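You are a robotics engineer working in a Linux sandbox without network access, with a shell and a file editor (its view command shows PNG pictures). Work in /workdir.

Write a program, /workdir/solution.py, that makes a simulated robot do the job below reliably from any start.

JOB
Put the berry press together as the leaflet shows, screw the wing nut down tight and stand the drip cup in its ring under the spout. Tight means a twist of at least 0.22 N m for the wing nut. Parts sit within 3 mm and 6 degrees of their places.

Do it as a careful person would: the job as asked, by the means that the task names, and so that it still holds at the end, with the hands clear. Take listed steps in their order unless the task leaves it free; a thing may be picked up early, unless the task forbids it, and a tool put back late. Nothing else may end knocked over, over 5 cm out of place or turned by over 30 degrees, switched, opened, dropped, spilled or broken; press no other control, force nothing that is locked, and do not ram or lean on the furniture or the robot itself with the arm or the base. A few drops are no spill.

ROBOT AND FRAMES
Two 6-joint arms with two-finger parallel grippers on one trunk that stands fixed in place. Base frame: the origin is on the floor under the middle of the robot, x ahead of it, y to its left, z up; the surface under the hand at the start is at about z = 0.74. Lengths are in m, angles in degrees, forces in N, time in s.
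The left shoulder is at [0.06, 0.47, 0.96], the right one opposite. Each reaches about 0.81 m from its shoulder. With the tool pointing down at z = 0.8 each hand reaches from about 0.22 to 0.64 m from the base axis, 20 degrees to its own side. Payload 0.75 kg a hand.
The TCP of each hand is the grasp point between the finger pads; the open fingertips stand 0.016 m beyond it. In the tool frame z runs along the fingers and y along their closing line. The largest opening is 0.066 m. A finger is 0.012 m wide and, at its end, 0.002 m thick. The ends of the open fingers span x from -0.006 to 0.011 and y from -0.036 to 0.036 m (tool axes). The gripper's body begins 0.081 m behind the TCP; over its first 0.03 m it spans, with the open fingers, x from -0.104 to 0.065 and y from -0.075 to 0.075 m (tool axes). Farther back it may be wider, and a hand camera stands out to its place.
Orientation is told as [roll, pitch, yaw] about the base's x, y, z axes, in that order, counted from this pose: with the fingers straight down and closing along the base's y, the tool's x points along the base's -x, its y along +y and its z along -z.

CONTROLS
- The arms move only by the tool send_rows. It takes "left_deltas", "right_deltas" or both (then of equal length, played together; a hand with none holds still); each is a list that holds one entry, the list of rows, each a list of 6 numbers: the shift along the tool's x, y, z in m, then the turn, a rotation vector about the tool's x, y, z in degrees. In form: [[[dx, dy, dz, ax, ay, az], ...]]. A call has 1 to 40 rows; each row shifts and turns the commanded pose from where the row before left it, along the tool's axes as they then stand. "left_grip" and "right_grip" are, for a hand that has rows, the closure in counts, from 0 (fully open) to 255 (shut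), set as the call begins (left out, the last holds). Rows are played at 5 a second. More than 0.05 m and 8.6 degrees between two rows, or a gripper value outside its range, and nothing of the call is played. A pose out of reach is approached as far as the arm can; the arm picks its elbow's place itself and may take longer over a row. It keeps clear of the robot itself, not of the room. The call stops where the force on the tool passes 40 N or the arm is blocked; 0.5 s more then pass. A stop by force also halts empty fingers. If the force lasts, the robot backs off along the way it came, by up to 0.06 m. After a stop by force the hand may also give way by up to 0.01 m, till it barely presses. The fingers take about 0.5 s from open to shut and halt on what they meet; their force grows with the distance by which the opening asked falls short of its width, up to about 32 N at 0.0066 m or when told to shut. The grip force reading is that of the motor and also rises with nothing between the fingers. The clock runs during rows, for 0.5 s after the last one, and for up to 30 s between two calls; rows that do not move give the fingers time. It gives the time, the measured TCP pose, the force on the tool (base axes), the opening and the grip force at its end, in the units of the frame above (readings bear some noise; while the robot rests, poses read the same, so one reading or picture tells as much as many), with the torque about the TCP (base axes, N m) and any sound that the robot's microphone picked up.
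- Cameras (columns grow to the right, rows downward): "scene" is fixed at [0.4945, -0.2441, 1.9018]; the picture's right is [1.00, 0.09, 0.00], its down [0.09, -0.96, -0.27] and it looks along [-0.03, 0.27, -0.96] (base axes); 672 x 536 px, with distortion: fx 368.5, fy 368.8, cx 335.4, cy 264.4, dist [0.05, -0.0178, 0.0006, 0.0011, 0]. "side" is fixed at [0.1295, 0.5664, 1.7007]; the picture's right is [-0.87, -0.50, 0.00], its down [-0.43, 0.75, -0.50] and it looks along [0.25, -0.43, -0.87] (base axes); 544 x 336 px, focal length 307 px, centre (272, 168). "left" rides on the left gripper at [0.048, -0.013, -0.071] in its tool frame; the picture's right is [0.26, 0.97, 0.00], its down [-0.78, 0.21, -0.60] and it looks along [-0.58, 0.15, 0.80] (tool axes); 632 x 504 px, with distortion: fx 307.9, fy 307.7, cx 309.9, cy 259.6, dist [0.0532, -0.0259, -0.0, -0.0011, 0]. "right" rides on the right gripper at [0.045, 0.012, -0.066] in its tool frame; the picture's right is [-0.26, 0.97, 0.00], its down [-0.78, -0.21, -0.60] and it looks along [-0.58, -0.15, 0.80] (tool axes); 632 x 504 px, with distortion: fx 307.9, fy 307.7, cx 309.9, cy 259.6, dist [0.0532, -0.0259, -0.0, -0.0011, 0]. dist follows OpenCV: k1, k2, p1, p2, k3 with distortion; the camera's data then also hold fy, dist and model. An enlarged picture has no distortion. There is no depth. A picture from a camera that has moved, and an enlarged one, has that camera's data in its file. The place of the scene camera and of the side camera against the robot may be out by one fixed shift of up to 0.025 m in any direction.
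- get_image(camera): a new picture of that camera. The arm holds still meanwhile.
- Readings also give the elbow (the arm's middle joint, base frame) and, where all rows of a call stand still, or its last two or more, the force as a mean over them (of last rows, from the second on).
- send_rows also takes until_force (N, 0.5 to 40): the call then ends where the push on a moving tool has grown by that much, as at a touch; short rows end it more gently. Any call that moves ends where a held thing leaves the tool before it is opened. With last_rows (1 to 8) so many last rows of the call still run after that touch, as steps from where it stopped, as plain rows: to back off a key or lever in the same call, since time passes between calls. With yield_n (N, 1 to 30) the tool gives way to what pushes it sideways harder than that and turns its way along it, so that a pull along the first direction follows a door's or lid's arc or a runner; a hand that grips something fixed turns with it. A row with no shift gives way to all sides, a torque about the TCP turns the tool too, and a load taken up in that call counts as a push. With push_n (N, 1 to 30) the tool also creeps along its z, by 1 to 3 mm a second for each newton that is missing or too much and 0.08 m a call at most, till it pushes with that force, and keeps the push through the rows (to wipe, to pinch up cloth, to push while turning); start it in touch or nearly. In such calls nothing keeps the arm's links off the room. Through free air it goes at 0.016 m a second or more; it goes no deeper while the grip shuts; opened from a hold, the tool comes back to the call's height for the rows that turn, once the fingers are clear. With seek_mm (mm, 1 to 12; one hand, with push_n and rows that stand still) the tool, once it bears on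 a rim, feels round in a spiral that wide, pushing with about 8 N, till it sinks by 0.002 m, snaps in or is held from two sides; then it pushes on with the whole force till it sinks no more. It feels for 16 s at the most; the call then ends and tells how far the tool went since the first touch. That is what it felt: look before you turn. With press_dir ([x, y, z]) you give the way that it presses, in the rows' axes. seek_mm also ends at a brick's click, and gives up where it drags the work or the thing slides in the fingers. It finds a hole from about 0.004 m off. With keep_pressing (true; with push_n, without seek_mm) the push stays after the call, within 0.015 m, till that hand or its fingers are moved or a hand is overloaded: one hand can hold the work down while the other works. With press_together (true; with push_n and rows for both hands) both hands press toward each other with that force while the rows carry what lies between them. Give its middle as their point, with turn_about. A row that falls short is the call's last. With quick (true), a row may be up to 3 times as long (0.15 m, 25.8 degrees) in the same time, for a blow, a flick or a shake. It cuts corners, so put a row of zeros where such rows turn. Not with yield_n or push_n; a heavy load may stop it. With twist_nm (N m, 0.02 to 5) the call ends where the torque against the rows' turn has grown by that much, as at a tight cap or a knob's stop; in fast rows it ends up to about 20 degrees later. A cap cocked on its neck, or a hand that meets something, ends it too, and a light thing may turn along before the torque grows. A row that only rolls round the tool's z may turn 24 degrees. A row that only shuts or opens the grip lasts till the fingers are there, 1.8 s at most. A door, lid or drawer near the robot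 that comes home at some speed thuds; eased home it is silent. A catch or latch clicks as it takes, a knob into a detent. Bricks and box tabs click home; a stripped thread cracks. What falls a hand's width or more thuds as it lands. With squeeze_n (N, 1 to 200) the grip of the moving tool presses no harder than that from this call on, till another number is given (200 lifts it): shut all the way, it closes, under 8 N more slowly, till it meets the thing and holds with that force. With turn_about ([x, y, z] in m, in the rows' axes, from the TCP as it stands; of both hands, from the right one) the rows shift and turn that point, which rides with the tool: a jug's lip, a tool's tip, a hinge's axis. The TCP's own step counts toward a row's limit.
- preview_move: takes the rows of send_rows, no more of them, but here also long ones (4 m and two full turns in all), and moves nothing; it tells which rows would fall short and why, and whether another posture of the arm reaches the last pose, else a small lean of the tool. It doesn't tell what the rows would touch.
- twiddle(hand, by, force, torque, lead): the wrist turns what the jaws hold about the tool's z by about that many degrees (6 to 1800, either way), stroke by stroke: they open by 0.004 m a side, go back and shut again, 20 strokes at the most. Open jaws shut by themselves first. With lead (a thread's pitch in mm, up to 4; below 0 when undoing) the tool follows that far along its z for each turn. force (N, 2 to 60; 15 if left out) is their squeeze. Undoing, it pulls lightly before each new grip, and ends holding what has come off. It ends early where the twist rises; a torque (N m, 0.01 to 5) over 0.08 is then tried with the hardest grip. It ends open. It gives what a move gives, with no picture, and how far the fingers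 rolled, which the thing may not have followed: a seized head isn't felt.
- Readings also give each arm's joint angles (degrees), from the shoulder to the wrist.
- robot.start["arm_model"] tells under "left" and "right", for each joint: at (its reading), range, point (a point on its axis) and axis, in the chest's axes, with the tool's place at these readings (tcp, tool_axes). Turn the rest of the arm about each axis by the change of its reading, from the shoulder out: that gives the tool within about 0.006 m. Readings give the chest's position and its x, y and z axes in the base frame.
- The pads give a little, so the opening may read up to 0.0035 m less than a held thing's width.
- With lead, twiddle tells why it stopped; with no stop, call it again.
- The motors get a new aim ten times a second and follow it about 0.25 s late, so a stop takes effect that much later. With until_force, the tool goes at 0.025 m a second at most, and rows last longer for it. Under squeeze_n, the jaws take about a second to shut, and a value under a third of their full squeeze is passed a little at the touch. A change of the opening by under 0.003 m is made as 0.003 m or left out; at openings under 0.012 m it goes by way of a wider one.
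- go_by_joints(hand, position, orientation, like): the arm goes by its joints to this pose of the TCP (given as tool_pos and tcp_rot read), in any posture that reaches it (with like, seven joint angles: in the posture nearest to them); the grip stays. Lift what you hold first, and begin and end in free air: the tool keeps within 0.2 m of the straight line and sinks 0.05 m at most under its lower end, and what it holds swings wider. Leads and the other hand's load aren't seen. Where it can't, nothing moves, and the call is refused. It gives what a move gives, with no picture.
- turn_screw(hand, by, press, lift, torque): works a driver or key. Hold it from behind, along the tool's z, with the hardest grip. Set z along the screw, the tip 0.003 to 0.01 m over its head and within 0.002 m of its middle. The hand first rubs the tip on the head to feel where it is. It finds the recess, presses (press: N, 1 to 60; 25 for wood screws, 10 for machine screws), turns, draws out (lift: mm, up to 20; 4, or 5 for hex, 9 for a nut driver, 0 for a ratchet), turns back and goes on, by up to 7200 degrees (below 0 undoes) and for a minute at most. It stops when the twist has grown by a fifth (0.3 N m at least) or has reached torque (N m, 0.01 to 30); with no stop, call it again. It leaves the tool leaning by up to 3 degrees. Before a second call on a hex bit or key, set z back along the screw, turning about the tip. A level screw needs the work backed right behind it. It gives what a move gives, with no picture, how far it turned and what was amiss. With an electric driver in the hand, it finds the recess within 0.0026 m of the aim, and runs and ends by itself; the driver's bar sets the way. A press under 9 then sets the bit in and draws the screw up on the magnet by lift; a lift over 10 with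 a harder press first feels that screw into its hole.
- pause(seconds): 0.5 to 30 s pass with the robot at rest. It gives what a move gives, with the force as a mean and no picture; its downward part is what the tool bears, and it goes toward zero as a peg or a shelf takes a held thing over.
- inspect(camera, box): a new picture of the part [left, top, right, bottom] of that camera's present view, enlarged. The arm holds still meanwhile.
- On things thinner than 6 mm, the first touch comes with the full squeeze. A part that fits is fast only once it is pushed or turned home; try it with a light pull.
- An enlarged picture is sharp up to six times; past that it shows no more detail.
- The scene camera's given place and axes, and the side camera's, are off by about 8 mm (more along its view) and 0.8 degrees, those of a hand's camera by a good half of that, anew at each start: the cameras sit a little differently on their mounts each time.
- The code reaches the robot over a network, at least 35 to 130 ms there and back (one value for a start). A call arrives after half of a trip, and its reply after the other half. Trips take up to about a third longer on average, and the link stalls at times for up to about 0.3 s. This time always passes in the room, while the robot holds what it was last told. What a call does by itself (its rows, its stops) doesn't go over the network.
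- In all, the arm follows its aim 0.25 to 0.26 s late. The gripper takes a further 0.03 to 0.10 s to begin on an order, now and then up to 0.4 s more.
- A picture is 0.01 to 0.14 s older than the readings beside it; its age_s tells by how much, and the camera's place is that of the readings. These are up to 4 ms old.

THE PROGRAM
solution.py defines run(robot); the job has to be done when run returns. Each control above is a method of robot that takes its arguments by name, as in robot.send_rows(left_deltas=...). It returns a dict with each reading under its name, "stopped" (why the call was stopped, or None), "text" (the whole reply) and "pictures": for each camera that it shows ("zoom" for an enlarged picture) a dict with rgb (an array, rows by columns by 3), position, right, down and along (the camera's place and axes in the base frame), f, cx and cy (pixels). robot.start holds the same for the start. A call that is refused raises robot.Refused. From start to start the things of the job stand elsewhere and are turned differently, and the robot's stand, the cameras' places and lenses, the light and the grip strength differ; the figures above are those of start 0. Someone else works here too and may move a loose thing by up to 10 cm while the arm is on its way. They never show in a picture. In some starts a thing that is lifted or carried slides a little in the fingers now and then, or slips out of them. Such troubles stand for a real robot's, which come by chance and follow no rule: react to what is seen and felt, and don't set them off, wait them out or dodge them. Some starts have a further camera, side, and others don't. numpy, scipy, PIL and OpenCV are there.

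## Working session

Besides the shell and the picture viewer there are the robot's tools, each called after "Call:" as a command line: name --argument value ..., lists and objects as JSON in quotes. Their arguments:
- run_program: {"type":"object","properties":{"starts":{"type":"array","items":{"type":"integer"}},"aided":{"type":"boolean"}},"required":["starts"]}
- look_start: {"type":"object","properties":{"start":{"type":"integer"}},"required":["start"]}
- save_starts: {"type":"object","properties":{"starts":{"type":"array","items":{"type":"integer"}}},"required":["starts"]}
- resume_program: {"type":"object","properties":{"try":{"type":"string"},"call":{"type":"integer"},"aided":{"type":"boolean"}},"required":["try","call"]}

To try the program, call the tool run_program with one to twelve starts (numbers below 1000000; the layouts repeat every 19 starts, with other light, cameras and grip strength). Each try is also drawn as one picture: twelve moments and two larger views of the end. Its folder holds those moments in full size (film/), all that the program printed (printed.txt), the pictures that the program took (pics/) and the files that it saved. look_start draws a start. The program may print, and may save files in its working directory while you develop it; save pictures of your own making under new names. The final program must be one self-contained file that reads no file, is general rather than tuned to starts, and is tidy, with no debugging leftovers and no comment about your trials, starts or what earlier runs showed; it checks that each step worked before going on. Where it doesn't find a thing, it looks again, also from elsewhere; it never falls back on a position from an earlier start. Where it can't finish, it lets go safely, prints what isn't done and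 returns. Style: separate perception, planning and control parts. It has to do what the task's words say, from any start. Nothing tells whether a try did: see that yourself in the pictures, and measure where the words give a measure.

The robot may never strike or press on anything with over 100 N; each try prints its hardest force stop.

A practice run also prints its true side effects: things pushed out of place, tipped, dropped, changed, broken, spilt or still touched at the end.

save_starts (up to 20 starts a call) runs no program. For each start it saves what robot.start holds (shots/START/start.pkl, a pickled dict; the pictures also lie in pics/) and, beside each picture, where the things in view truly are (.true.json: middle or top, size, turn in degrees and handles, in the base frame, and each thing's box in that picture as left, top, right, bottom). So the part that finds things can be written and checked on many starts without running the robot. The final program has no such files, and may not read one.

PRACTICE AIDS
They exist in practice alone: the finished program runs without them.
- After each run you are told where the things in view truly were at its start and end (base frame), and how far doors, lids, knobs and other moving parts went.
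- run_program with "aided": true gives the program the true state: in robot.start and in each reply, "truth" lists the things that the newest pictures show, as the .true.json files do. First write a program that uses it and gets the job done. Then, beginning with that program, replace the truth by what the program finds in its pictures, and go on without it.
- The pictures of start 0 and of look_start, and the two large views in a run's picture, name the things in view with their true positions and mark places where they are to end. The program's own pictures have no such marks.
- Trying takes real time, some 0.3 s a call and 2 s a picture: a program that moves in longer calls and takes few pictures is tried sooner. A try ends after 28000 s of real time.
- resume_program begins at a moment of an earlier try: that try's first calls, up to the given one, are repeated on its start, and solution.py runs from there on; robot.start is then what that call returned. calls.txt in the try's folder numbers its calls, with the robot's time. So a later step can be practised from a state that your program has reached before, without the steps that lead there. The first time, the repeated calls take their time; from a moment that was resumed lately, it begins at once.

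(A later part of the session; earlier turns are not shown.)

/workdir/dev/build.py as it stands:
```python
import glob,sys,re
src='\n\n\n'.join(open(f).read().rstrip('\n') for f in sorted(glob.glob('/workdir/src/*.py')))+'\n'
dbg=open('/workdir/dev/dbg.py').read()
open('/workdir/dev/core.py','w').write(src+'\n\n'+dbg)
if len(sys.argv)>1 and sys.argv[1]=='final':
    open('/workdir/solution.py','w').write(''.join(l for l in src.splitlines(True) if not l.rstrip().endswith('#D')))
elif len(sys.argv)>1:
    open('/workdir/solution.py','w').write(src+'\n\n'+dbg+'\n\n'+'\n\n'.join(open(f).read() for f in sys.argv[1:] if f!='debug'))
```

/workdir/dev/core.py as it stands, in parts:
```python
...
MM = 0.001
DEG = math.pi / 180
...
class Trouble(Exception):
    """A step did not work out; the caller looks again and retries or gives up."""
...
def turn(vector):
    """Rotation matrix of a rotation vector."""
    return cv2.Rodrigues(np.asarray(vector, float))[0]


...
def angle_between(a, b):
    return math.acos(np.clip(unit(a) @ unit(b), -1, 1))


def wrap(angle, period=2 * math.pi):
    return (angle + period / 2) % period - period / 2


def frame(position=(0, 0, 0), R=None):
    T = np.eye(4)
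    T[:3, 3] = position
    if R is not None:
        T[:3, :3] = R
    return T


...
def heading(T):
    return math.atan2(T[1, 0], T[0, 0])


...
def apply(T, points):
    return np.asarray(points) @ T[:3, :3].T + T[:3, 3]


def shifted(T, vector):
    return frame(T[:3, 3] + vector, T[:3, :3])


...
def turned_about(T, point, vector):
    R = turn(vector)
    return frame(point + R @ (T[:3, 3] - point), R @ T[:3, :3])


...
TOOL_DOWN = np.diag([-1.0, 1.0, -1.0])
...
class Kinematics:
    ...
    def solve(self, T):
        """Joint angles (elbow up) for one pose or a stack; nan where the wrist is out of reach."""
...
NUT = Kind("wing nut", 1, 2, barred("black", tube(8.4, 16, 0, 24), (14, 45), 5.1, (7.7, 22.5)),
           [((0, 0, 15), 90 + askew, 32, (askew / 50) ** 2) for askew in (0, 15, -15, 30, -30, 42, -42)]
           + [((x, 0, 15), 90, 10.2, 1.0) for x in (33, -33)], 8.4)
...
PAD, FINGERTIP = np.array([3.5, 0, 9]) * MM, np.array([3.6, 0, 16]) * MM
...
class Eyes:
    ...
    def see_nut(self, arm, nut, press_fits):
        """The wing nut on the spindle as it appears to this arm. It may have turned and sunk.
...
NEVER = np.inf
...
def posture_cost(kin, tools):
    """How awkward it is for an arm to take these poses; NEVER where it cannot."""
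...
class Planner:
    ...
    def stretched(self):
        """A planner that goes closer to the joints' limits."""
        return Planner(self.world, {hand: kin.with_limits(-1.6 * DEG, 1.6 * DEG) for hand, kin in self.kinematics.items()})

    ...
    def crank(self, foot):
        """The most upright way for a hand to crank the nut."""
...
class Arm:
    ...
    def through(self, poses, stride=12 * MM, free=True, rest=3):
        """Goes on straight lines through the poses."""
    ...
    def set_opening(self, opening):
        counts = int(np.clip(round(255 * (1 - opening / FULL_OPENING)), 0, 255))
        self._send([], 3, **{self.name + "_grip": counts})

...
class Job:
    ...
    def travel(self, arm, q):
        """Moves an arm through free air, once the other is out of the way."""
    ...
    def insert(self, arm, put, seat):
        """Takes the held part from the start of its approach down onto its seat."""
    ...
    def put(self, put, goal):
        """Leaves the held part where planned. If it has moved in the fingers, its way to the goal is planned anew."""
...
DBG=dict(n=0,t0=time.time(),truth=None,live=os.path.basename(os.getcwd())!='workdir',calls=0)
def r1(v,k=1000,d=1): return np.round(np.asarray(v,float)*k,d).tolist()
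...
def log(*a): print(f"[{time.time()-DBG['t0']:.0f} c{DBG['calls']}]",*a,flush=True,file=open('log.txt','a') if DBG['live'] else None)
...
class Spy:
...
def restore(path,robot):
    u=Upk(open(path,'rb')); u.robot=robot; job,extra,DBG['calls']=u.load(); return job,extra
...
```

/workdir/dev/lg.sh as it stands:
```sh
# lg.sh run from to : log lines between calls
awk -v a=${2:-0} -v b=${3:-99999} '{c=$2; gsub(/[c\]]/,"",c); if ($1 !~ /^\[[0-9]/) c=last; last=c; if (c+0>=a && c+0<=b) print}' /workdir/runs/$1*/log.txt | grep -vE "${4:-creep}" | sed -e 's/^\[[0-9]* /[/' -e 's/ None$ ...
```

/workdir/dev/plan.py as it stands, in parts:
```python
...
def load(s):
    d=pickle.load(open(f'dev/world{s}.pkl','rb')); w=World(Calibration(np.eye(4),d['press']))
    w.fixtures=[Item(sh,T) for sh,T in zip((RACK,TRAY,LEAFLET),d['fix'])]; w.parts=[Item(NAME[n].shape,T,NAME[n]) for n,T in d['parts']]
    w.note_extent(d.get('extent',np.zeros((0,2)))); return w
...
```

Call:
resume_program --try "052_start73" --call 806

```text
start 73: the program ran to its end; ended at 1813 s after 278 calls; force stops 0; side effects: none; picture: runs/053_start73/film.png
truly, at the start (base frame, m): sieve disc middle [0.327, -0.034, 0.759], turned 164.0 degrees; basket stave middle [0.5, 0.693, 0.779], turned -98.0 degrees; basket stave middle [0.275, 0.287, 0.779], turned -43.0 degrees; basket stave middle [0.293, 0.585, 0.787], turned -18.0 degrees; basket stave middle [0.495, 0.405, 0.787], turned 67.0 degrees; basket stave middle [0.357, 0.621, 0.787], turned -142.0 degrees; basket stave middle [0.43, 0.411, 0.787], turned -124.0 degrees; basket stave middle [0.559, 0.418, 0.787], turned 131.0 degrees; basket stave middle [0.647, 0.344, 0.779], turned -137.0 degrees; steel hoop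 middle [0.535, 0.539, 0.764], turned 164.0 degrees; press plate middle [0.343, -0.199, 0.778], turned -180.0 degrees; spacer block middle [0.633, 0.054, 0.745], turned -43.0 degrees; spacer block middle [0.528, -0.337, 0.745], turned -163.0 degrees; thrust washer middle [0.458, -0.21, 0.76], turned -90.0 degrees; drip cup middle [0.453, -0.007, 0.765], turned 18.0 degrees; wing nut middle [0.63, 0.236, 0.752], turned 166.0 degrees
truly, at the end (base frame, m): basket stave middle [0.438, 0.165, 0.853], turned 90.0 degrees; basket stave middle [0.399, 0.181, 0.853], turned -135.0 degrees; basket stave middle [0.399, 0.259, 0.853], turned -45.0 degrees; basket stave middle [0.493, 0.22, 0.853], turned 180.0 degrees; basket stave middle [0.438, 0.275, 0.853], turned -90.0 degrees; basket stave middle [0.383, 0.22, 0.853], turned 0.0 degrees; basket stave middle [0.477, 0.181, 0.853], turned 135.0 degrees; basket stave middle [0.477, 0.259, 0.853], turned -135.0 degrees; steel hoop middle [0.438, 0.221, 0.881], turned 90.0 degrees; press plate middle [0.438, 0.219, 0.866], turned 105.0 degrees; spacer block middle [0.439, 0.219, 0.901], turned 170.0 degrees; spacer block middle [0.439, 0.22, 0.912], turned 10.0 degrees; thrust washer middle [0.438, 0.22, 0.922], turned 122.0 degrees; drip cup middle [0.453, -0.007, 0.765], turned 18.0 degrees; wing nut middle [0.438, 0.22, 0.938], turned 123.0 degrees; press stand middle [0.438, 0.182, 0.843], turned -90.0 degrees
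```

```bash
cd /workdir; bash dev/lg.sh 053_start73 0 2000 'press 0|\] nut 0' | cut -c1-170
```

```text
[c816] W -10 got -9.8 tq 0.05 nut nan 31.0 
[c819] W -11.5 got -11.4 tq 0.035 nut -1.3 31.0 
[c822] W -13.0 got -13.1 tq 0.01 nut -1.3 30.7 
[c825] W -14.5 got -14.0 tq 0.105 nut -1.3 30.7 
[c828] W -16.0 got -14.8 tq 0.175 nut -1.3 30.7 
[c831] W -17.5 got -15.7 tq 0.265 nut 0.7 30.7 
[c834] W -19.0 got -16.7 tq 0.315 nut -1.9 30.7 
[c837] W -20.5 got -18.0 tq 0.375 nut -0.6 30.7 
[c840] W -22.0 got -19.6 tq 0.345 nut -3.3 30.7 
[c843] W -23.5 got -21.4 tq 0.3 nut -1.7 30.9 
[c846] W -25.0 got -22.9 tq 0.335 nut -4.4 31.0 
[c849] W -26.5 got -24.5 tq 0.315 nut -2.6 31.2 
[c852] W -28.0 got -26.2 tq 0.3 nut -3.1 31.3 
[c855] W -29.5 got -27.8 tq 0.295 nut -3.5 31.3 
[c858] W -31.0 got -29.4 tq 0.255 nut -4.0 31.3 
[c861] W -32.5 got -31.1 tq 0.2 nut -4.8 31.5 
[c864] W -34.0 got -32.5 tq 0.23 nut -4.7 31.5 
[c867] W -35.5 got -34.3 tq 0.215 nut -4.9 31.6 
[c870] W -37.0 got -36.0 tq 0.195 nut -5.0 31.6 
[c873] W -38.5 got -37.6 tq 0.155 nut -5.0 31.5 
[c876] W -40.0 got -39.2 tq 0.135 nut -5.1 31.5 
[c879] W -41.5 got -40.9 tq 0.115 nut -4.6 31.3 
[c882] W -43.0 got -42.4 tq 0.125 nut -5.0 31.3 
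[c885] W -44.5 got -44.0 tq 0.085 nut -5.5 31.2 
[c888] W -46.0 got -45.9 tq 0.015 nut -5.1 31.0 
[c891] W -47.5 got -47.2 tq 0.06 nut -5.6 30.9 
[c894] W -49.0 got -47.8 tq 0.175 nut -5.6 30.9 
[c897] W -50.5 got -48.7 tq 0.31 nut -5.7 30.9 
[c900] W -52.0 got -49.2 tq 0.425 nut -6.0 30.9 
[c903] W -53.5 got -49.8 tq 0.515 nut -6.9 30.9 
[c906] W -55.0 got -50.8 tq 0.63 nut -7.4 30.9 
[c908] W -35.0 got -35.9 tq -0.21 nut nan 31.6 
[c910] W -32.5 got -33.5 tq -0.13 nut nan 31.5 
[c912] W -30.0 got -30.8 tq -0.125 nut nan 31.3 
[c914] W -27.5 got -27.8 tq -0.055 nut nan 31.0 
[c916] W -25.0 got -24.7 tq 0.035 nut nan 30.7 
[c919] W -22.5 got -23.4 tq -0.09 nut -8.3 30.7 
[c922] W -20.0 got -21.8 tq -0.315 nut -6.0 30.7 
[c925] W -17.5 got -20.4 tq -0.405 nut -7.6 30.7 
[c928] W -15.0 got -17.4 tq -0.37 nut -6.7 30.9 
[c931] W -12.5 got -14.7 tq -0.305 nut -5.6 31.2 
[c934] W -10.0 got -11.7 tq -0.32 nut -5.1 31.3 
[c937] W -7.5 got -9.1 tq -0.25 nut -4.7 31.5 
[c940] W -5.0 got -6.7 tq -0.23 nut -4.5 31.5 
[c943] W -2.5 got -3.8 tq -0.185 nut -4.3 31.6 
[c946] W 0.0 got -1.2 tq -0.135 nut -4.2 31.5 
[c949] W 2.5 got 1.7 tq -0.135 nut -3.5 31.3 
[c952] W 5.0 got 4.1 tq -0.085 nut -3.4 31.3 
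[c955] W 7.5 got 7.2 tq 0.03 nut -4.1 31.0 
[c958] W 10.0 got 10.1 tq 0.025 nut -3.7 30.7 
[c961] W 12.5 got 11.3 tq -0.175 nut -3.6 30.6 
[c964] W 15.0 got 12.7 tq -0.34 nut -3.1 30.6 
[c967] W 17.5 got 15.5 tq -0.29 nut -0.5 30.6 
[c970] W 20.0 got 18.2 tq -0.26 nut 2.1 30.6 
[c973] W 22.5 got 20.9 tq -0.235 nut 4.8 30.6 
[c976] W 25.0 got 23.8 tq -0.2 nut 7.7 30.6 
[c979] W 27.5 got 26.4 tq -0.165 nut 10.2 30.6 
[c982] W 30.0 got 29.1 tq -0.17 nut 13.0 30.6 
[c985] W 32.5 got 31.4 tq -0.125 nut 15.3 30.6 
[c988] W 35.0 got 34.4 tq -0.1 nut 18.2 30.6 
[c991] W 37.5 got 36.9 tq -0.12 nut 20.7 30.6 
[c994] W 40.0 got 39.4 tq -0.085 nut 23.2 30.6 
[c996] W 20.0 got 21.5 tq 0.215 nut nan 30.6 
[c998] W 18.0 got 19.5 tq 0.23 nut nan 30.6 
[c1000] W 16.0 got 17.7 tq 0.255 nut nan 30.6 
[c1002] W 14.0 got 16.0 tq 0.26 nut nan 30.6 
[c1004] W 12.0 got 14.0 tq 0.295 nut nan 30.6 
[c1007] W 10.0 got 12.2 tq 0.35 nut -1.3 30.6 
[c1010] W 8.0 got 10.7 tq 0.405 nut -2.5 30.6 
[c1013] W 6.0 got 8.4 tq 0.38 nut -3.5 30.7 
[c1016] W 4.0 got 6.6 tq 0.38 nut -4.1 30.9 
[c1019] W 2.0 got 4.1 tq 0.385 nut -4.3 31.0 
[c1022] W 0.0 got 2.0 tq 0.36 nut -5.1 31.2 
[c1025] W -2.0 got -0.2 tq 0.345 nut -5.3 31.3 
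[c1028] W -4.0 got -1.8 tq 0.335 nut -5.7 31.3 
[c1031] W -6.0 got -4.0 tq 0.325 nut -6.5 31.3 
[c1034] W -8.0 got -7.8 tq 0.11 nut -6.1 31.0 
[c1037] W -10.0 got -9.5 tq 0.14 nut -6.0 30.7 
[c1040] W -12.0 got -11.3 tq 0.16 nut -6.2 30.6 
[c1043] W -14.0 got -13.0 tq 0.2 nut -6.2 30.4 
[c1046] W -16.0 got -15.0 tq 0.225 nut -6.2 30.4 
[c1049] W -18.0 got -16.8 tq 0.27 nut -6.8 30.4 
[c1052] W -20.0 got -20.2 tq 0.03 nut -7.8 30.6 
[c1055] W -22.0 got -21.8 tq 0.13 nut -7.5 30.6 
[c1058] W -24.0 got -23.4 tq 0.165 nut -5.2 30.6 
[c1061] W -26.0 got -25.1 tq 0.225 nut -7.7 30.6 
[c1064] W -28.0 got -26.7 tq 0.28 nut -7.9 30.6 
[c1067] W -30.0 got -28.9 tq 0.255 nut -5.7 30.7 
[c1070] W -32.0 got -30.6 tq 0.29 nut -5.9 30.9 
[c1073] W -34.0 got -33.1 tq 0.29 nut -6.2 30.9 
[c1076] W -36.0 got -36.2 tq 0.115 nut -7.9 30.4 
[c1079] W -38.0 got -36.4 tq 0.34 nut -8.1 30.4 
[c1082] W -40.0 got -37.5 tq 0.44 nut -8.4 30.4 
```

```bash
cd /workdir; cat > dev/tw.py <<'EOF'
import sys,glob,re,numpy as np
for pat in sys.argv[1:]:
  for d in sorted(glob.glob(f'runs/{pat}*')):
    try: L=open(d+'/log.txt').read().splitlines()
    except: continue
    idx=[i for i,l in enumerate(L) if '  draw ' in l and (i+1==len(L) or '  draw ' not in L[i+1])]
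    for i in idx:
        rows=[]
        j=i
        while '  draw ' in L[j]:
            v=[float(x) for x in re.findall(r'-?\d+\.?\d*',L[j].split('draw')[1])]; rows.insert(0,v); j-=1
        R=np.array(rows)
        if R.shape[1]<11: continue
        fol=next((l.split('follow')[1] for l in L[i:i+14] if 'follow' in l),'')
        lag=np.linalg.norm(R[:,8:10],axis=1); k=len(R)-1
        while k>0 and lag[k]>7: k-=1
        print(d[5:],'ang',int(R[-1,0]),'r',R[-1,2],'tw',R[-4:,4].tolist(),'lag',round(lag[-1]),'spun since',int(R[-1,1]-R[k,1]),'n',len(R)-1-k,fol[6:],'TR' if any('TROUBLE' in l for l in L[i:i+3]) else '')
EOF
python3 dev/tw.py 029 030 032 034 037 043 048 049 051 052
```

```text
029_start23 ang 19 r 39.2 tw [0.19, 0.28, 0.33, 0.43] lag 8 spun since 3 n 1 [0.2, -0.3, -0.0]mm [0.0, 0.0, -0.0]deg 
029_start33 ang -112 r 32.2 tw [0.25, 0.29, 0.37, 0.46] lag 25 spun since 20 n 6 [-0.1, 0.0, 0.0]mm [-0.0, -0.0, -0.0]deg 
029_start35 ang -27 r 38.8 tw [0.31, 0.27, 0.39, 0.45] lag 50 spun since 30 n 10 [0.2, 0.1, 0.0]mm [-0.0, 0.0, -0.1]deg 
030_start24 ang -55 r 34.6 tw [0.3, 0.34, 0.31, 0.4] lag 50 spun since 23 n 10 [0.4, -0.1, 0.0]mm [-0.0, -0.0, 0.1]deg 
030_start38 ang -110 r 45.5 tw [0.28, 0.31, 0.12, 0.58] lag 55 spun since 96 n 20 [-0.1, 0.1, -0.0]mm [0.0, 0.0, -0.1]deg 
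030_start41 ang -125 r 34.2 tw [0.25, 0.31, 0.37, 0.44] lag 18 spun since 26 n 6 [0.1, -0.1, -0.0]mm [0.0, 0.0, -0.1]deg 
032_start25 ang -169 r 39.7 tw [0.13, 0.34, 0.32, 0.43] lag 21 spun since 8 n 4 [-0.4, -0.3, 0.0]mm [0.0, -0.0, 0.1]deg 
032_start26 ang 60 r 38.8 tw [0.25, 0.26, 0.33, 0.4] lag 67 spun since 24 n 12 0.1, -0.1, 0.0]mm [0.0, -0.0, -0.0]deg 
032_start26 ang 59 r 38.2 tw [0.28, 0.33, 0.36, 0.42] lag 66 spun since 1 n 10 [0.1, -0.1, 0.0]mm [0.0, -0.0, -0.0]deg 
032_start27 ang -103 r 39.2 tw [-0.1, 0.32, 0.26, 0.41] lag 11 spun since 127 n 13 -0.4, 0.1, 0.0]mm [0.0, -0.0, 0.0]deg 
032_start29 ang -150 r 37.1 tw [0.29, 0.32, 0.39, 0.5] lag 14 spun since 9 n 5 [-0.0, -0.1, 0.0]mm [0.0, 0.0, 0.0]deg 
032_start47 ang -129 r 37.7 tw [0.23, 0.23, 0.34, 0.44] lag 54 spun since 46 n 12 [0.2, -0.2, -0.0]mm [0.0, 0.0, 0.0]deg 
032_start47 ang 59 r 39.2 tw [0.22, 0.3, 0.31, 0.43] lag 61 spun since -1 n 9 [0.2, -0.2, 0.0]mm [0.0, 0.0, -0.0]deg 
032_start47 ang 58 r 39.1 tw [0.3, 0.36, 0.31, 0.44] lag 66 spun since 1 n 10 [0.3, -0.2, 0.0]mm [0.0, 0.0, -0.0]deg 
032_start47 ang 58 r 39.5 tw [0.23, 0.24, 0.34, 0.4] lag 63 spun since 2 n 9 [0.3, -0.2, -0.0]mm [0.0, 0.0, -0.0]deg 
032_start47 ang 59 r 39.4 tw [0.35, 0.3, 0.37, 0.46] lag 73 spun since 0 n 11  
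034_start30 ang 23 r 36.1 tw [0.34, 0.39, 0.38, 0.54] lag 75 spun since 47 n 16 [0.1, 0.1, 0.0]mm [0.0, 0.0, -0.0]deg 
034_start32 ang -130 r 34.1 tw [0.27, 0.36, 0.36, 0.49] lag 18 spun since 20 n 6 [0.0, 0.1, 0.0]mm [0.0, 0.0, -0.1]deg 
034_start34 ang -131 r 36.9 tw [0.15, 0.27, 0.31, 0.43] lag 48 spun since 32 n 10 [-0.1, 0.1, -0.0]mm [0.0, -0.0, -0.1]deg 
034_start36 ang 42 r 37.1 tw [0.22, 0.33, 0.4, 0.42] lag 60 spun since 36 n 12 [0.1, -0.2, 0.0]mm [0.0, 0.0, 0.1]deg 
037_start31 ang -124 r 40.1 tw [0.28, 0.21, 0.31, 0.44] lag 17 spun since 44 n 10 -0.2, 0.1, 0.0]mm [0.0, 0.0, 0.1]deg 
037_start42 ang -109 r 31.9 tw [0.33, 0.36, 0.37, 0.43] lag 36 spun since 98 n 15 [-0.2, -0.0, 0.0]mm [0.0, -0.0, -0.1]deg 
037_start43 ang 63 r 37.0 tw [-0.04, -0.04, 0.01, -0.02] lag 1 spun since 0 n 0 [0.2, -0.1, 0.0]mm [0.0, 0.0, -0.0]deg TR
037_start43 ang -40 r 36.6 tw [0.3, 0.33, 0.37, 0.42] lag 47 spun since 25 n 9 [0.2, -0.1, 0.0]mm [0.0, 0.0, -0.0]deg 
037_start44 ang -147 r 36.9 tw [0.2, 0.27, 0.33, 0.41] lag 12 spun since 13 n 4 [0.2, -0.0, 0.0]mm [-0.0, 0.0, 0.1]deg 
037_start45 ang 59 r 38.6 tw [0.22, 0.28, 0.31, 0.41] lag 64 spun since 28 n 12 0.2, -0.1, 0.0]mm [0.0, 0.0, -0.2]deg 
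043_start46 ang 26 r 47.1 tw [0.28, 0.34, 0.13, 0.61] lag 40 spun since 32 n 6 -0.1, -0.0, 0.0]mm [0.0, -0.0, -0.0]deg 
043_start48 ang -46 r 36.7 tw [0.3, 0.36, 0.38, 0.44] lag 63 spun since 33 n 12 [0.2, -0.0, 0.0]mm [-0.0, -0.0, -0.0]deg 
043_start49 ang 25 r 34.9 tw [0.33, 0.35, 0.39, 0.44] lag 64 spun since 43 n 14 [0.0, -0.0, -0.0]mm [-0.0, 0.0, -0.1]deg 
043_start50 ang -110 r 32.2 tw [0.29, 0.33, 0.38, 0.47] lag 29 spun since 26 n 7 [-0.3, -0.3, -0.0]mm [0.0, -0.0, -0.0]deg 
043_start51 ang -151 r 37.2 tw [0.24, 0.27, 0.35, 0.42] lag 13 spun since 30 n 6 [-0.1, -0.1, -0.0]mm [0.0, -0.0, 0.0]deg 
048_start52 ang -122 r 33.3 tw [0.24, 0.29, 0.4, 0.44] lag 20 spun since 30 n 7 0.0, -0.1, 0.0]mm [0.0, -0.0, -0.0]deg 
048_start53 ang -128 r 36.1 tw [0.21, 0.31, 0.35, 0.43] lag 55 spun since 31 n 11 [-0.1, -0.3, -0.0]mm [0.0, -0.0, -0.2]deg 
048_start56 ang -130 r 35.0 tw [0.08, 0.29, 0.34, 0.45] lag 21 spun since 89 n 12 [0.1, -0.2, -0.0]mm [0.0, 0.0, -0.1]deg 
048_start57 ang -161 r 38.4 tw [0.04, 0.12, 0.13, 0.22] lag 8 spun since 14 n 2 [-0.0, -0.1, 0.0]mm [-0.0, -0.0, 0.1]deg TR
048_start57 ang 21 r 43.4 tw [-0.03, 0.38, 0.39, 0.57] lag 25 spun since 11 n 4 [-0.0, -0.1, 0.0]mm [-0.0, -0.0, 0.1]deg 
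048_start58 ang -146 r 30.7 tw [0.22, 0.29, 0.28, 0.33] lag 36 spun since 33 n 8 [-0.1, 0.1, 0.0]mm [-0.0, 0.0, -0.0]deg TR
048_start58 ang 36 r 47.1 tw [-0.15, 0.04, 0.32, 0.48] lag 23 spun since 12 n 3 [-0.1, 0.1, 0.0]mm [-0.0, 0.0, -0.0]deg 
049_start55 ang -129 r 36.5 tw [0.25, 0.31, 0.33, 0.41] lag 60 spun since 41 n 13 [-0.1, 0.1, 0.0]mm [0.0, -0.0, 0.1]deg 
049_start59 ang -155 r 37.0 tw [0.19, 0.26, 0.36, 0.43] lag 9 spun since 6 n 2 [-0.2, 0.1, 0.0]mm [0.0, 0.0, 0.0]deg 
049_start60 ang -135 r 34.4 tw [0.23, 0.3, 0.36, 0.42] lag 17 spun since 117 n 15 [0.2, -0.2, -0.0]mm [0.0, -0.0, -0.1]deg 
049_start61 ang -125 r 35.9 tw [0.13, 0.27, 0.39, 0.5] lag 17 spun since 115 n 14 [0.0, -0.1, 0.0]mm [-0.0, -0.0, 0.1]deg 
051_start62 ang -40 r 36.1 tw [0.33, 0.31, 0.38, 0.45] lag 50 spun since 22 n 9 [-0.1, -0.2, 0.0]mm [0.0, 0.0, -0.1]deg 
051_start63 ang -155 r 36.4 tw [0.23, 0.31, 0.33, 0.43] lag 11 spun since 7 n 3 [-0.1, -0.1, 0.0]mm [0.0, 0.0, -0.1]deg 
051_start64 ang 54 r 36.9 tw [0.26, 0.31, 0.36, 0.41] lag 62 spun since 27 n 11 0.2, -0.2, 0.0]mm [0.0, 0.0, -0.0]deg 
051_start65 ang -141 r 29.9 tw [-0.14, -0.05, 0.05, 0.05] lag 25 spun since 26 n 4 [0.4, 0.1, -0.0]mm [0.0, -0.0, 0.0]deg TR
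051_start65 ang 28 r 43.9 tw [0.27, 0.38, 0.07, 0.71] lag 33 spun since 31 n 6 [0.7, 0.1, -0.0]mm [0.0, -0.0, -0.1]deg 
051_start73 ang -26 r 37.7 tw [0.32, 0.38, 0.39, 0.43] lag 53 spun since 22 n 10 [0.7, -0.3, 0.0]mm [0.0, -0.0, -0.0]deg 
052_start73 ang -26 r 37.3 tw [0.3, 0.36, 0.39, 0.47] lag 53 spun since 23 n 10 [0.5, -0.2, 0.0]mm [0.0, 0.0, 0.1]deg 
```

```bash
cd /workdir; cat > dev/tw2.py <<'EOF'
import sys,glob,re,numpy as np
for pat in sys.argv[1:]:
  for d in sorted(glob.glob(f'runs/{pat}*')):
    try: L=open(d+'/log.txt').read().splitlines()
    except: continue
    N=[[float(x) for x in re.findall(r'-?\d+\.?\d*',l.split('] nut')[1])] for l in L if '] nut 0' in l or '] nut 1' in l]
    D=[[float(x) for x in re.findall(r'-?\d+\.?\d*',l.split('draw')[1])] for l in L if '  draw ' in l]
    if not N or not D or len(D[-1])<11: continue
    print(d[5:],'first',N[0][8],'z',N[0][4],'last',N[-1][8],'z',N[-1][4],'diff',round((N[-1][8]-N[0][8]+90)%180-90,1),'| ang',D[-1][0],'tw',D[-1][4],'lag',round(np.hypot(*D[-1][8:10])), 'press',round((N[-1][8]-N[-1][7]+90)%180-90))
EOF
python3 dev/tw2.py 029 030 032 034 037 043 048 049 051 052
```

```text
029_start23 first 59.5 z 198.0 last -1.6 z 186.2 diff -61.1 | ang 19.0 tw 0.43 lag 8 press -90
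029_start33 first 59.3 z 197.5 last 37.4 z 185.5 diff -21.9 | ang -112.0 tw 0.46 lag 25 press 90
029_start35 first -28.7 z 198.1 last -47.6 z 186.1 diff -18.9 | ang -27.0 tw 0.45 lag 50 press -90
030_start24 first -44.9 z 197.9 last -80.8 z 186.9 diff -35.9 | ang -55.0 tw 0.4 lag 50 press -90
030_start38 first 73.9 z 201.4 last 44.2 z 187.5 diff -29.7 | ang -110.0 tw 0.58 lag 55 press -90
030_start41 first 44.8 z 197.8 last 20.7 z 186.9 diff -24.1 | ang -125.0 tw 0.44 lag 18 press -90
032_start25 first 31.0 z 198.5 last -10.3 z 187.1 diff -41.3 | ang -169.0 tw 0.43 lag 21 press -89
032_start26 first 44.8 z 200.4 last 26.9 z 186.8 diff -17.9 | ang 59.0 tw 0.42 lag 66 press 90
032_start27 first 44.0 z 197.8 last 29.4 z 186.2 diff -14.6 | ang -103.0 tw 0.41 lag 11 press 90
032_start29 first 30.2 z 198.3 last 2.7 z 186.9 diff -27.5 | ang -150.0 tw 0.5 lag 14 press 90
032_start47 first 59.8 z 199.6 last 30.8 z 188.5 diff -29.0 | ang 59.0 tw 0.46 lag 73 press -90
034_start30 first 15.5 z 197.7 last -6.6 z 186.0 diff -22.1 | ang 23.0 tw 0.54 lag 75 press -89
034_start32 first 45.2 z 198.6 last 20.3 z 186.7 diff -24.9 | ang -130.0 tw 0.49 lag 18 press -90
034_start34 first 58.2 z 197.4 last 32.0 z 188.9 diff -26.2 | ang -131.0 tw 0.43 lag 48 press -90
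034_start36 first 28.5 z 199.3 last 10.2 z 186.5 diff -18.3 | ang 42.0 tw 0.42 lag 60 press 89
037_start31 first 61.1 z 198.1 last 34.7 z 186.9 diff -26.4 | ang -124.0 tw 0.44 lag 17 press -90
037_start42 first 60.6 z 198.6 last 38.1 z 185.5 diff -22.5 | ang -109.0 tw 0.43 lag 36 press -90
037_start43 first -43.5 z 198.2 last -64.3 z 186.4 diff -20.8 | ang -40.0 tw 0.42 lag 47 press -90
037_start44 first 31.2 z 197.8 last 5.4 z 186.8 diff -25.8 | ang -147.0 tw 0.41 lag 12 press -89
037_start45 first 43.4 z 201.3 last 29.6 z 188.7 diff -13.8 | ang 59.0 tw 0.41 lag 64 press -90
043_start46 first 44.9 z 199.3 last 16.0 z 186.9 diff -28.9 | ang 26.0 tw 0.61 lag 40 press -90
043_start48 first -44.9 z 198.3 last -77.4 z 186.9 diff -32.5 | ang -46.0 tw 0.44 lag 63 press -90
043_start49 first 14.4 z 198.4 last -5.3 z 186.9 diff -19.7 | ang 25.0 tw 0.44 lag 64 press -90
043_start50 first 61.1 z 198.1 last 39.3 z 187.0 diff -21.8 | ang -110.0 tw 0.47 lag 29 press 90
043_start51 first 29.7 z 198.5 last 4.4 z 186.8 diff -25.3 | ang -151.0 tw 0.42 lag 13 press 90
048_start52 first 58.6 z 198.1 last 35.1 z 187.0 diff -23.5 | ang -122.0 tw 0.44 lag 20 press 89
048_start53 first 59.0 z 194.9 last 32.9 z 186.3 diff -26.1 | ang -128.0 tw 0.43 lag 55 press -90
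048_start56 first 60.6 z 198.0 last 32.2 z 185.8 diff -28.4 | ang -130.0 tw 0.45 lag 21 press 90
048_start57 first 44.4 z 198.7 last 1.6 z 186.2 diff -42.8 | ang 21.0 tw 0.57 lag 25 press -90
048_start58 first 44.0 z 199.3 last 16.9 z 188.6 diff -27.1 | ang 36.0 tw 0.48 lag 23 press -90
049_start55 first 59.9 z 202.1 last 32.0 z 185.4 diff -27.9 | ang -129.0 tw 0.41 lag 60 press -90
049_start59 first 30.4 z 198.6 last 4.4 z 187.3 diff -26.0 | ang -155.0 tw 0.43 lag 9 press -89
049_start60 first 45.0 z 197.9 last 20.2 z 186.7 diff -24.8 | ang -135.0 tw 0.42 lag 17 press -90
049_start61 first 60.4 z 198.0 last 34.2 z 186.6 diff -26.2 | ang -125.0 tw 0.5 lag 17 press -89
051_start62 first -45.8 z 198.5 last -62.9 z 186.1 diff -17.1 | ang -40.0 tw 0.45 lag 50 press 90
051_start63 first 30.5 z 198.4 last 4.9 z 187.2 diff -25.6 | ang -155.0 tw 0.43 lag 11 press -90
051_start64 first 44.9 z 196.9 last 27.0 z 186.7 diff -17.9 | ang 54.0 tw 0.41 lag 62 press 90
051_start65 first 42.3 z 199.5 last 10.0 z 187.4 diff -32.3 | ang 28.0 tw 0.71 lag 33 press -90
051_start73 first -27.3 z 198.3 last -47.9 z 186.3 diff -20.6 | ang -26.0 tw 0.43 lag 53 press -89
052_start73 first -27.2 z 198.2 last -28.2 z 186.3 diff -1.0 | ang -26.0 tw 0.47 lag 53 press -89
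```

```bash
cd /workdir; cat > dev/wrench.py <<'EOF'
def wrench(job,first,top=0.62):
    """debug: the open fingers straddle the wings and the wrist reads the torque"""
    nut=[g for g in job.goals if g.kind is NUT][0].part; best=None
    for arm,a in itertools.product(job.arms.values(),(0,180)):
        R=turn(Z*(heading(nut.T)+(a-90)*DEG))@TOOL_DOWN; T=frame(apply(nut.T,17*MM*Z)-R@PAD,R)
        c=posture_cost(job.planner.stretched().kinematics[arm.name],np.array([turned_about(shifted(T,h*MM*Z),nut.middle,Z*b*DEG) for h in (0,30) for b in (-50,0,50)])).max()
        if best is None or c<best[0]: best=c,arm,T
    c,arm,T=best
    if c==NEVER: raise Trouble('no upright grip')
    job.travel(arm,arm.kin.solve(turned_about(shifted(T,30*MM*Z),nut.middle,Z*40*DEG))); arm.set_opening(60*MM)
    fits=[]; N=job.eyes.see_nut(arm,nut,fits); c=N[:3,3]; T=frame(apply(N,17*MM*Z)-T[:3,:3]@PAD,T[:3,:3])
    diff=lambda N:round(wrap(heading(N)-first*DEG,math.pi)/DEG,1); log('W start diff',diff(N))
    def go(a,h=0,free=False): arm.through([turned_about(shifted(T,h*MM*Z),c,Z*a*DEG)],free=free,rest=4)
    def read(a):
        t=np.mean([job.eyes.robot.pause(seconds=1.0)[arm.name+'_wrist_torque'][2] for _ in range(2)])
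        try: d=diff(job.eyes.see_nut(arm,nut,fits))
        except Trouble: d=None
        log('W',a,'got',round(wrap(heading(arm.pose)-heading(T))/DEG,1),'tq',round(t,3),'diff',d); return t
    go(40,14,True); go(40); a=30
    for k in range(40):
        go(a); t=read(a); a-=2
        if t>top: break
    go(a+20); go(a+20,30); a-=45; go(a,30,True); go(a,14,True); go(a)
    for k in range(30):
        a+=3.5; go(a); read(a)
    go(a-12); go(a-12,30); go(a+55,30,True); a+=55; go(a,14,True); go(a)
    for k in range(30):
        a-=3.5; go(a)
        if read(a)>0.45: break
    go(a+15); go(a+15,30)
EOF
cat > dev/e_undo.py <<'EOF'
import traceback,glob,re
def run(robot):
    DBG['keep']=False; name=open('/workdir/dev/which.txt').read().split(); s=os.getcwd().split('_')[-1]
    d='/workdir/runs/'+[n for n in name if n.endswith(s)][0]
    job,ex=restore(glob.glob(d+'/ck*_drip_cup.pkl')[0],Spy(robot))
    first=[[float(x) for x in re.findall(r'-?\d+\.?\d*',l.split('] nut')[1])] for l in open(d+'/log.txt') if '] nut 0' in l][0][8]
    try:
        job.put(ex['put'],ex['put'].site); wrench(job,first)
    except Exception: log(traceback.format_exc()); print('EXC')
EOF
echo 051_start62 051_start64 037_start45 048_start57 043_start48 051_start63 > dev/which.txt
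python3 dev/build.py dev/wrench.py dev/e_undo.py; for r in $(cat dev/which.txt); do ls runs/$r/ck*drip_cup*; done
```

```text
runs/051_start62/ck0885_drip_cup.pkl
runs/051_start64/ck0771_drip_cup.pkl
runs/037_start45/ck0834_drip_cup.pkl
runs/048_start57/ck0787_drip_cup.pkl
runs/043_start48/ck0765_drip_cup.pkl
runs/051_start63/ck0720_drip_cup.pkl
```

Call:
resume_program --try "051_start64" --call 771

```text
start 64: the program ran to its end; ended at 2037 s after 319 calls; force stops 0; side effects: none; picture: runs/054_start64/film.png
truly, at the start (base frame, m): sieve disc middle [0.353, -0.328, 0.759], turned -94.0 degrees; basket stave middle [0.245, 0.394, 0.787], turned -15.0 degrees; basket stave middle [0.611, 0.143, 0.747], turned 168.0 degrees; basket stave middle [0.467, 0.424, 0.787], turned 154.0 degrees; basket stave middle [0.247, 0.031, 0.779], turned 7.0 degrees; basket stave middle [0.425, 0.289, 0.787], turned 62.0 degrees; basket stave middle [0.225, -0.028, 0.779], turned 143.0 degrees; basket stave middle [0.323, 0.104, 0.755], turned -84.0 degrees; basket stave middle [0.523, 0.07, 0.747], turned -107.0 degrees; steel hoop middle [0.568, 0.32, 0.759], turned 4.0 degrees; press plate middle [0.352, -0.505, 0.778], turned 119.0 degrees; spacer block middle [0.482, -0.315, 0.753], turned -80.0 degrees; spacer block middle [0.458, -0.406, 0.753], turned -94.0 degrees; thrust washer middle [0.452, -0.484, 0.76], turned -94.0 degrees; drip cup middle [0.588, -0.459, 0.765], turned 48.0 degrees; wing nut middle [0.591, -0.287, 0.76], turned 97.0 degrees
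truly, at the end (base frame, m): sieve disc middle [0.388, -0.031, 0.825], turned 175.0 degrees; basket stave middle [0.388, -0.085, 0.853], turned -90.0 degrees; basket stave middle [0.333, -0.03, 0.853], turned -1.0 degrees; basket stave middle [0.349, -0.069, 0.853], turned -135.0 degrees; basket stave middle [0.443, -0.03, 0.853], turned 0.0 degrees; basket stave middle [0.427, 0.008, 0.853], turned -135.0 degrees; basket stave middle [0.427, -0.069, 0.853], turned -45.0 degrees; basket stave middle [0.388, 0.025, 0.853], turned -90.0 degrees; basket stave middle [0.349, 0.009, 0.853], turned 135.0 degrees; steel hoop middle [0.387, -0.031, 0.881], turned -90.0 degrees; press plate middle [0.389, -0.03, 0.866], turned -17.0 degrees; spacer block middle [0.389, -0.03, 0.912], turned 119.0 degrees; spacer block middle [0.389, -0.03, 0.901], turned 118.0 degrees; thrust washer middle [0.388, -0.03, 0.922], turned 159.0 degrees; drip cup middle [0.389, -0.163, 0.775], turned 167.0 degrees; wing nut middle [0.388, -0.03, 0.938], turned 26.0 degrees
```

```bash
cd /workdir; bash dev/lg.sh 054_start64 0 2000 'press 0|\] nut 0|lower' | cut -c1-170
```

```text
[c774] held 0.76 0.74 [3.7, -0.0, -0.5]mm [0.5, 8.7, -0.2]deg [0.11, 0.09, 0.1]
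[c774] slip [0.1, 0.7, -1.5]mm [-8.4, 0.1, -0.1]deg
[c774] anew drip :r 0.3 w54z23 t-13 o66
[c777] held 0.74 0.72 [0.1, -0.0, -0.1]mm [-0.1, 0.2, 0.0]deg [0.11, 0.11, 0.09]
[c777] slip [0.0, -0.0, -0.0]mm [-0.2, 0.1, 0.0]deg
[c780] held 0.61 0.65 [-0.1, -0.1, 0.1]mm [0.0, -0.1, -0.0]deg [0.11, 0.11, 0.11]
[c783] try 0 [0.2, 1.5, 5.0]mm [0.3, -0.0, -0.2]deg
[c786] in 0 [-0.9, -0.8, -0.3]mm [-0.2, 0.1, -0.2]deg
[c787] down [-1.0, -1.0, -0.3]mm [-0.3, 0.1, -0.2]deg
[c790] seated 0.78 0.76 0.87 [0.8, 0.4, 0.1]mm [0.7, -0.5, 0.0]deg
[c794] W start diff -16.9
[c800] W 30 got 30.3 tq 0.02 diff -16.4
[c804] W 28 got 28.4 tq 0.05 diff -16.5
[c808] W 26 got 27.8 tq 0.17 diff -16.6
[c812] W 24 got 26.1 tq 0.265 diff -18.3
[c816] W 22 got 24.2 tq 0.295 diff -20.0
[c820] W 20 got 22.5 tq 0.33 diff -21.7
[c824] W 18 got 21.1 tq 0.39 diff -23.3
[c828] W 16 got 19.3 tq 0.49 diff -25.0
[c832] W 14 got 17.7 tq 0.53 diff -26.5
[c836] W 12 got 16.3 tq 0.63 diff -27.8
[c846] W -31.5 got -34.9 tq -0.54 diff -29.0
[c850] W -28.0 got -30.7 tq -0.395 diff -24.7
[c854] W -24.5 got -26.4 tq -0.245 diff -20.4
[c858] W -21.0 got -22.6 tq -0.215 diff -17.6
[c862] W -17.5 got -19.0 tq -0.175 diff -14.0
[c866] W -14.0 got -15.0 tq -0.13 diff -9.9
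[c870] W -10.5 got -11.3 tq -0.1 diff -6.1
[c874] W -7.0 got -7.2 tq -0.045 diff -2.1
[c878] W -3.5 got -4.0 tq -0.075 diff 0.9
[c882] W 0.0 got -0.2 tq -0.05 diff 4.8
[c886] W 3.5 got 3.7 tq 0.015 diff 8.5
[c890] W 7.0 got 7.3 tq -0.015 diff 8.5
[c894] W 10.5 got 10.7 tq -0.02 diff 8.2
[c898] W 14.0 got 14.1 tq -0.015 diff 8.0
[c902] W 17.5 got 17.7 tq -0.02 diff 8.3
[c906] W 21.0 got 21.3 tq 0.025 diff 8.5
[c910] W 24.5 got 24.8 tq -0.02 diff 8.7
[c914] W 28.0 got 28.4 tq -0.015 diff 8.8
[c918] W 31.5 got 31.9 tq -0.01 diff 8.8
[c922] W 35.0 got 35.3 tq -0.01 diff 8.7
[c926] W 38.5 got 38.7 tq -0.01 diff 8.9
[c930] W 42.0 got 42.1 tq -0.035 diff 8.9
[c934] W 45.5 got 45.8 tq -0.005 diff 9.1
[c938] W 49.0 got 49.2 tq -0.01 diff 9.0
[c942] W 52.5 got 52.5 tq -0.035 diff 9.0
[c946] W 56.0 got 56.0 tq -0.02 diff 9.2
[c950] W 59.5 got 59.5 tq -0.02 diff 8.9
[c954] W 63.0 got 63.3 tq -0.03 diff 9.1
[c958] W 66.5 got 66.6 tq -0.02 diff 8.7
[c962] W 70.0 got 69.9 tq -0.015 diff 8.7
[c972] W 121.5 got 121.1 tq 0.025 diff 9.2
[c976] W 118.0 got 117.9 tq 0.01 diff 9.6
[c980] W 114.5 got 114.3 tq -0.015 diff 10.0
[c984] W 111.0 got 111.0 tq -0.005 diff 10.0
[c988] W 107.5 got 107.6 tq 0.025 diff 9.5
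[c992] W 104.0 got 104.2 tq 0.01 diff 9.8
[c996] W 100.5 got 100.7 tq -0.015 diff 9.3
[c1000] W 97.0 got 97.2 tq 0.01 diff 9.2
[c1004] W 93.5 got 93.7 tq 0.01 diff 9.1
[c1008] W 90.0 got 90.0 tq 0.0 diff 8.7
[c1012] W 86.5 got 86.7 tq 0.01 diff 8.7
[c1016] W 83.0 got 83.2 tq 0.015 diff 8.8
[c1020] W 79.5 got 80.0 tq 0.02 diff 8.8
[c1024] W 76.0 got 76.0 tq 0.035 diff 8.7
[c1028] W 72.5 got 72.7 tq 0.015 diff 8.7
[c1032] W 69.0 got 69.3 tq 0.03 diff 9.1
[c1036] W 65.5 got 65.5 tq 0.015 diff 9.1
[c1040] W 62.0 got 62.4 tq 0.005 diff 9.1
[c1044] W 58.5 got 58.6 tq 0.0 diff 9.3
[c1048] W 55.0 got 55.1 tq 0.0 diff 9.4
[c1052] W 51.5 got 52.1 tq 0.06 diff 8.0
[c1056] W 48.0 got 48.5 tq 0.07 diff 4.2
[c1060] W 44.5 got 45.1 tq 0.02 diff 1.9
[c1064] W 41.0 got 41.8 tq 0.06 diff -0.3
[c1068] W 37.5 got 38.3 tq 0.075 diff -2.9
[c1072] W 34.0 got 35.2 tq 0.115 diff -5.8
[c1076] W 30.5 got 32.0 tq 0.15 diff -9.1
[c1080] W 27.0 got 28.8 tq 0.19 diff -12.3
[c1084] W 23.5 got 25.5 tq 0.19 diff -15.6
[c1088] W 20.0 got 22.5 tq 0.27 diff -18.7
```

```bash
cd /workdir; export OMP_NUM_THREADS=1; cat > dev/tw3.py <<'EOF'
import sys,glob,re; sys.path.insert(0,'dev')
from core import *
import core,__main__
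num=lambda s:[float(x) for x in re.findall(r'-?\d+\.?\d*',s)]
out=[]
for pat in sys.argv[1:]:
  for d in sorted(glob.glob(f'runs/{pat}*')):
    try: L=open(d+'/log.txt').read().splitlines(); ck=glob.glob(d+'/ck*nut_on.pkl')[0]
    except Exception: continue
    N=[num(l.split('] nut')[1]) for l in L if '] nut 0' in l or '] nut 1' in l]
    D=[num(l.split('draw')[1]) for l in L if '  draw ' in l]
    Fr=[np.reshape(num(l.split('friction')[1]),(5,3)) for l in L if '] friction' in l]
    if not N or not D or len(D[-1])<11: continue
    class U(Upk):
        def find_class(s,m,n): return getattr(core,n) if hasattr(core,n) and 'numpy' not in m else super().find_class(m,n)
    u=U(open(ck,'rb')); u.robot=None
    try: job,_,_=u.load()
    except Exception as e: print(d,e); continue
    nut=[g for g in job.goals if g.kind is NUT][0].part; cr=job.planner.crank(nut.T[:3,3])
    out.append(dict(name=d[5:],axes=cr.axes,hand=cr.hand,foot=nut.T[:3,3],N=N,D=D,Fr=Fr,shoulder=job.arms[cr.hand].kin.shoulder))
    print(d[5:],cr.hand,r1(nut.T[:2,3],1000,0),'tilt',round(angle_between(cr.axes[:,2],-Z)/DEG),'xhead',round(math.atan2(cr.axes[1,0],cr.axes[0,0])/DEG),flush=True)
pickle.dump(out,open('dev/tw.pkl','wb'))
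EOF
python3 dev/tw3.py 029 030 032 034 037 043 048 049 051
```

```text
029_start23 left [437.0, 117.0] tilt 15 xhead 137
029_start33 left [431.0, 116.0] tilt 15 xhead 136
029_start35 left [437.0, 221.0] tilt 0 xhead 147
030_start24 left [442.0, 219.0] tilt 0 xhead 147
030_start38 left [440.0, 20.0] tilt 30 xhead 130
030_start41 left [387.0, 70.0] tilt 15 xhead 129
032_start25 left [434.0, 121.0] tilt 15 xhead 137
032_start26 right [388.0, -27.0] tilt 25 xhead -126
032_start27 left [538.0, 17.0] tilt 45 xhead 137
032_start29 left [445.0, 118.0] tilt 15 xhead 138
032_start47 right [440.0, -78.0] tilt 20 xhead -134
034_start30 right [440.0, -125.0] tilt 15 xhead -138
034_start32 left [438.0, 120.0] tilt 15 xhead 137
034_start34 right [431.0, -79.0] tilt 20 xhead -133
034_start36 right [441.0, -86.0] tilt 20 xhead -135
037_start31 left [432.0, 119.0] tilt 15 xhead 137
037_start42 left [440.0, 121.0] tilt 15 xhead 137
037_start43 left [447.0, 220.0] tilt 5 xhead 147
037_start44 left [440.0, 124.0] tilt 15 xhead 138
037_start45 right [389.0, -27.0] tilt 25 xhead -127
043_start46 left [536.0, 19.0] tilt 45 xhead 137
043_start48 left [446.0, 124.0] tilt 15 xhead 138
043_start49 right [440.0, -135.0] tilt 10 xhead -139
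043_start50 left [430.0, 115.0] tilt 15 xhead 136
043_start51 left [433.0, 116.0] tilt 15 xhead 136
048_start52 left [432.0, 112.0] tilt 15 xhead 136
048_start53 right [431.0, -77.0] tilt 20 xhead -133
048_start56 left [438.0, 20.0] tilt 30 xhead 130
048_start57 left [438.0, 19.0] tilt 30 xhead 130
048_start58 left [436.0, 18.0] tilt 30 xhead 130
049_start55 right [441.0, -80.0] tilt 20 xhead -134
049_start59 left [441.0, 121.0] tilt 15 xhead 138
049_start60 left [384.0, 71.0] tilt 15 xhead 129
049_start61 left [440.0, 120.0] tilt 15 xhead 137
051_start62 left [438.0, 215.0] tilt 0 xhead 146
051_start63 left [429.0, 122.0] tilt 15 xhead 137
051_start64 right [390.0, -31.0] tilt 20 xhead -127
051_start65 left [534.0, 22.0] tilt 45 xhead 137
051_start73 left [436.0, 223.0] tilt 0 xhead 147
```

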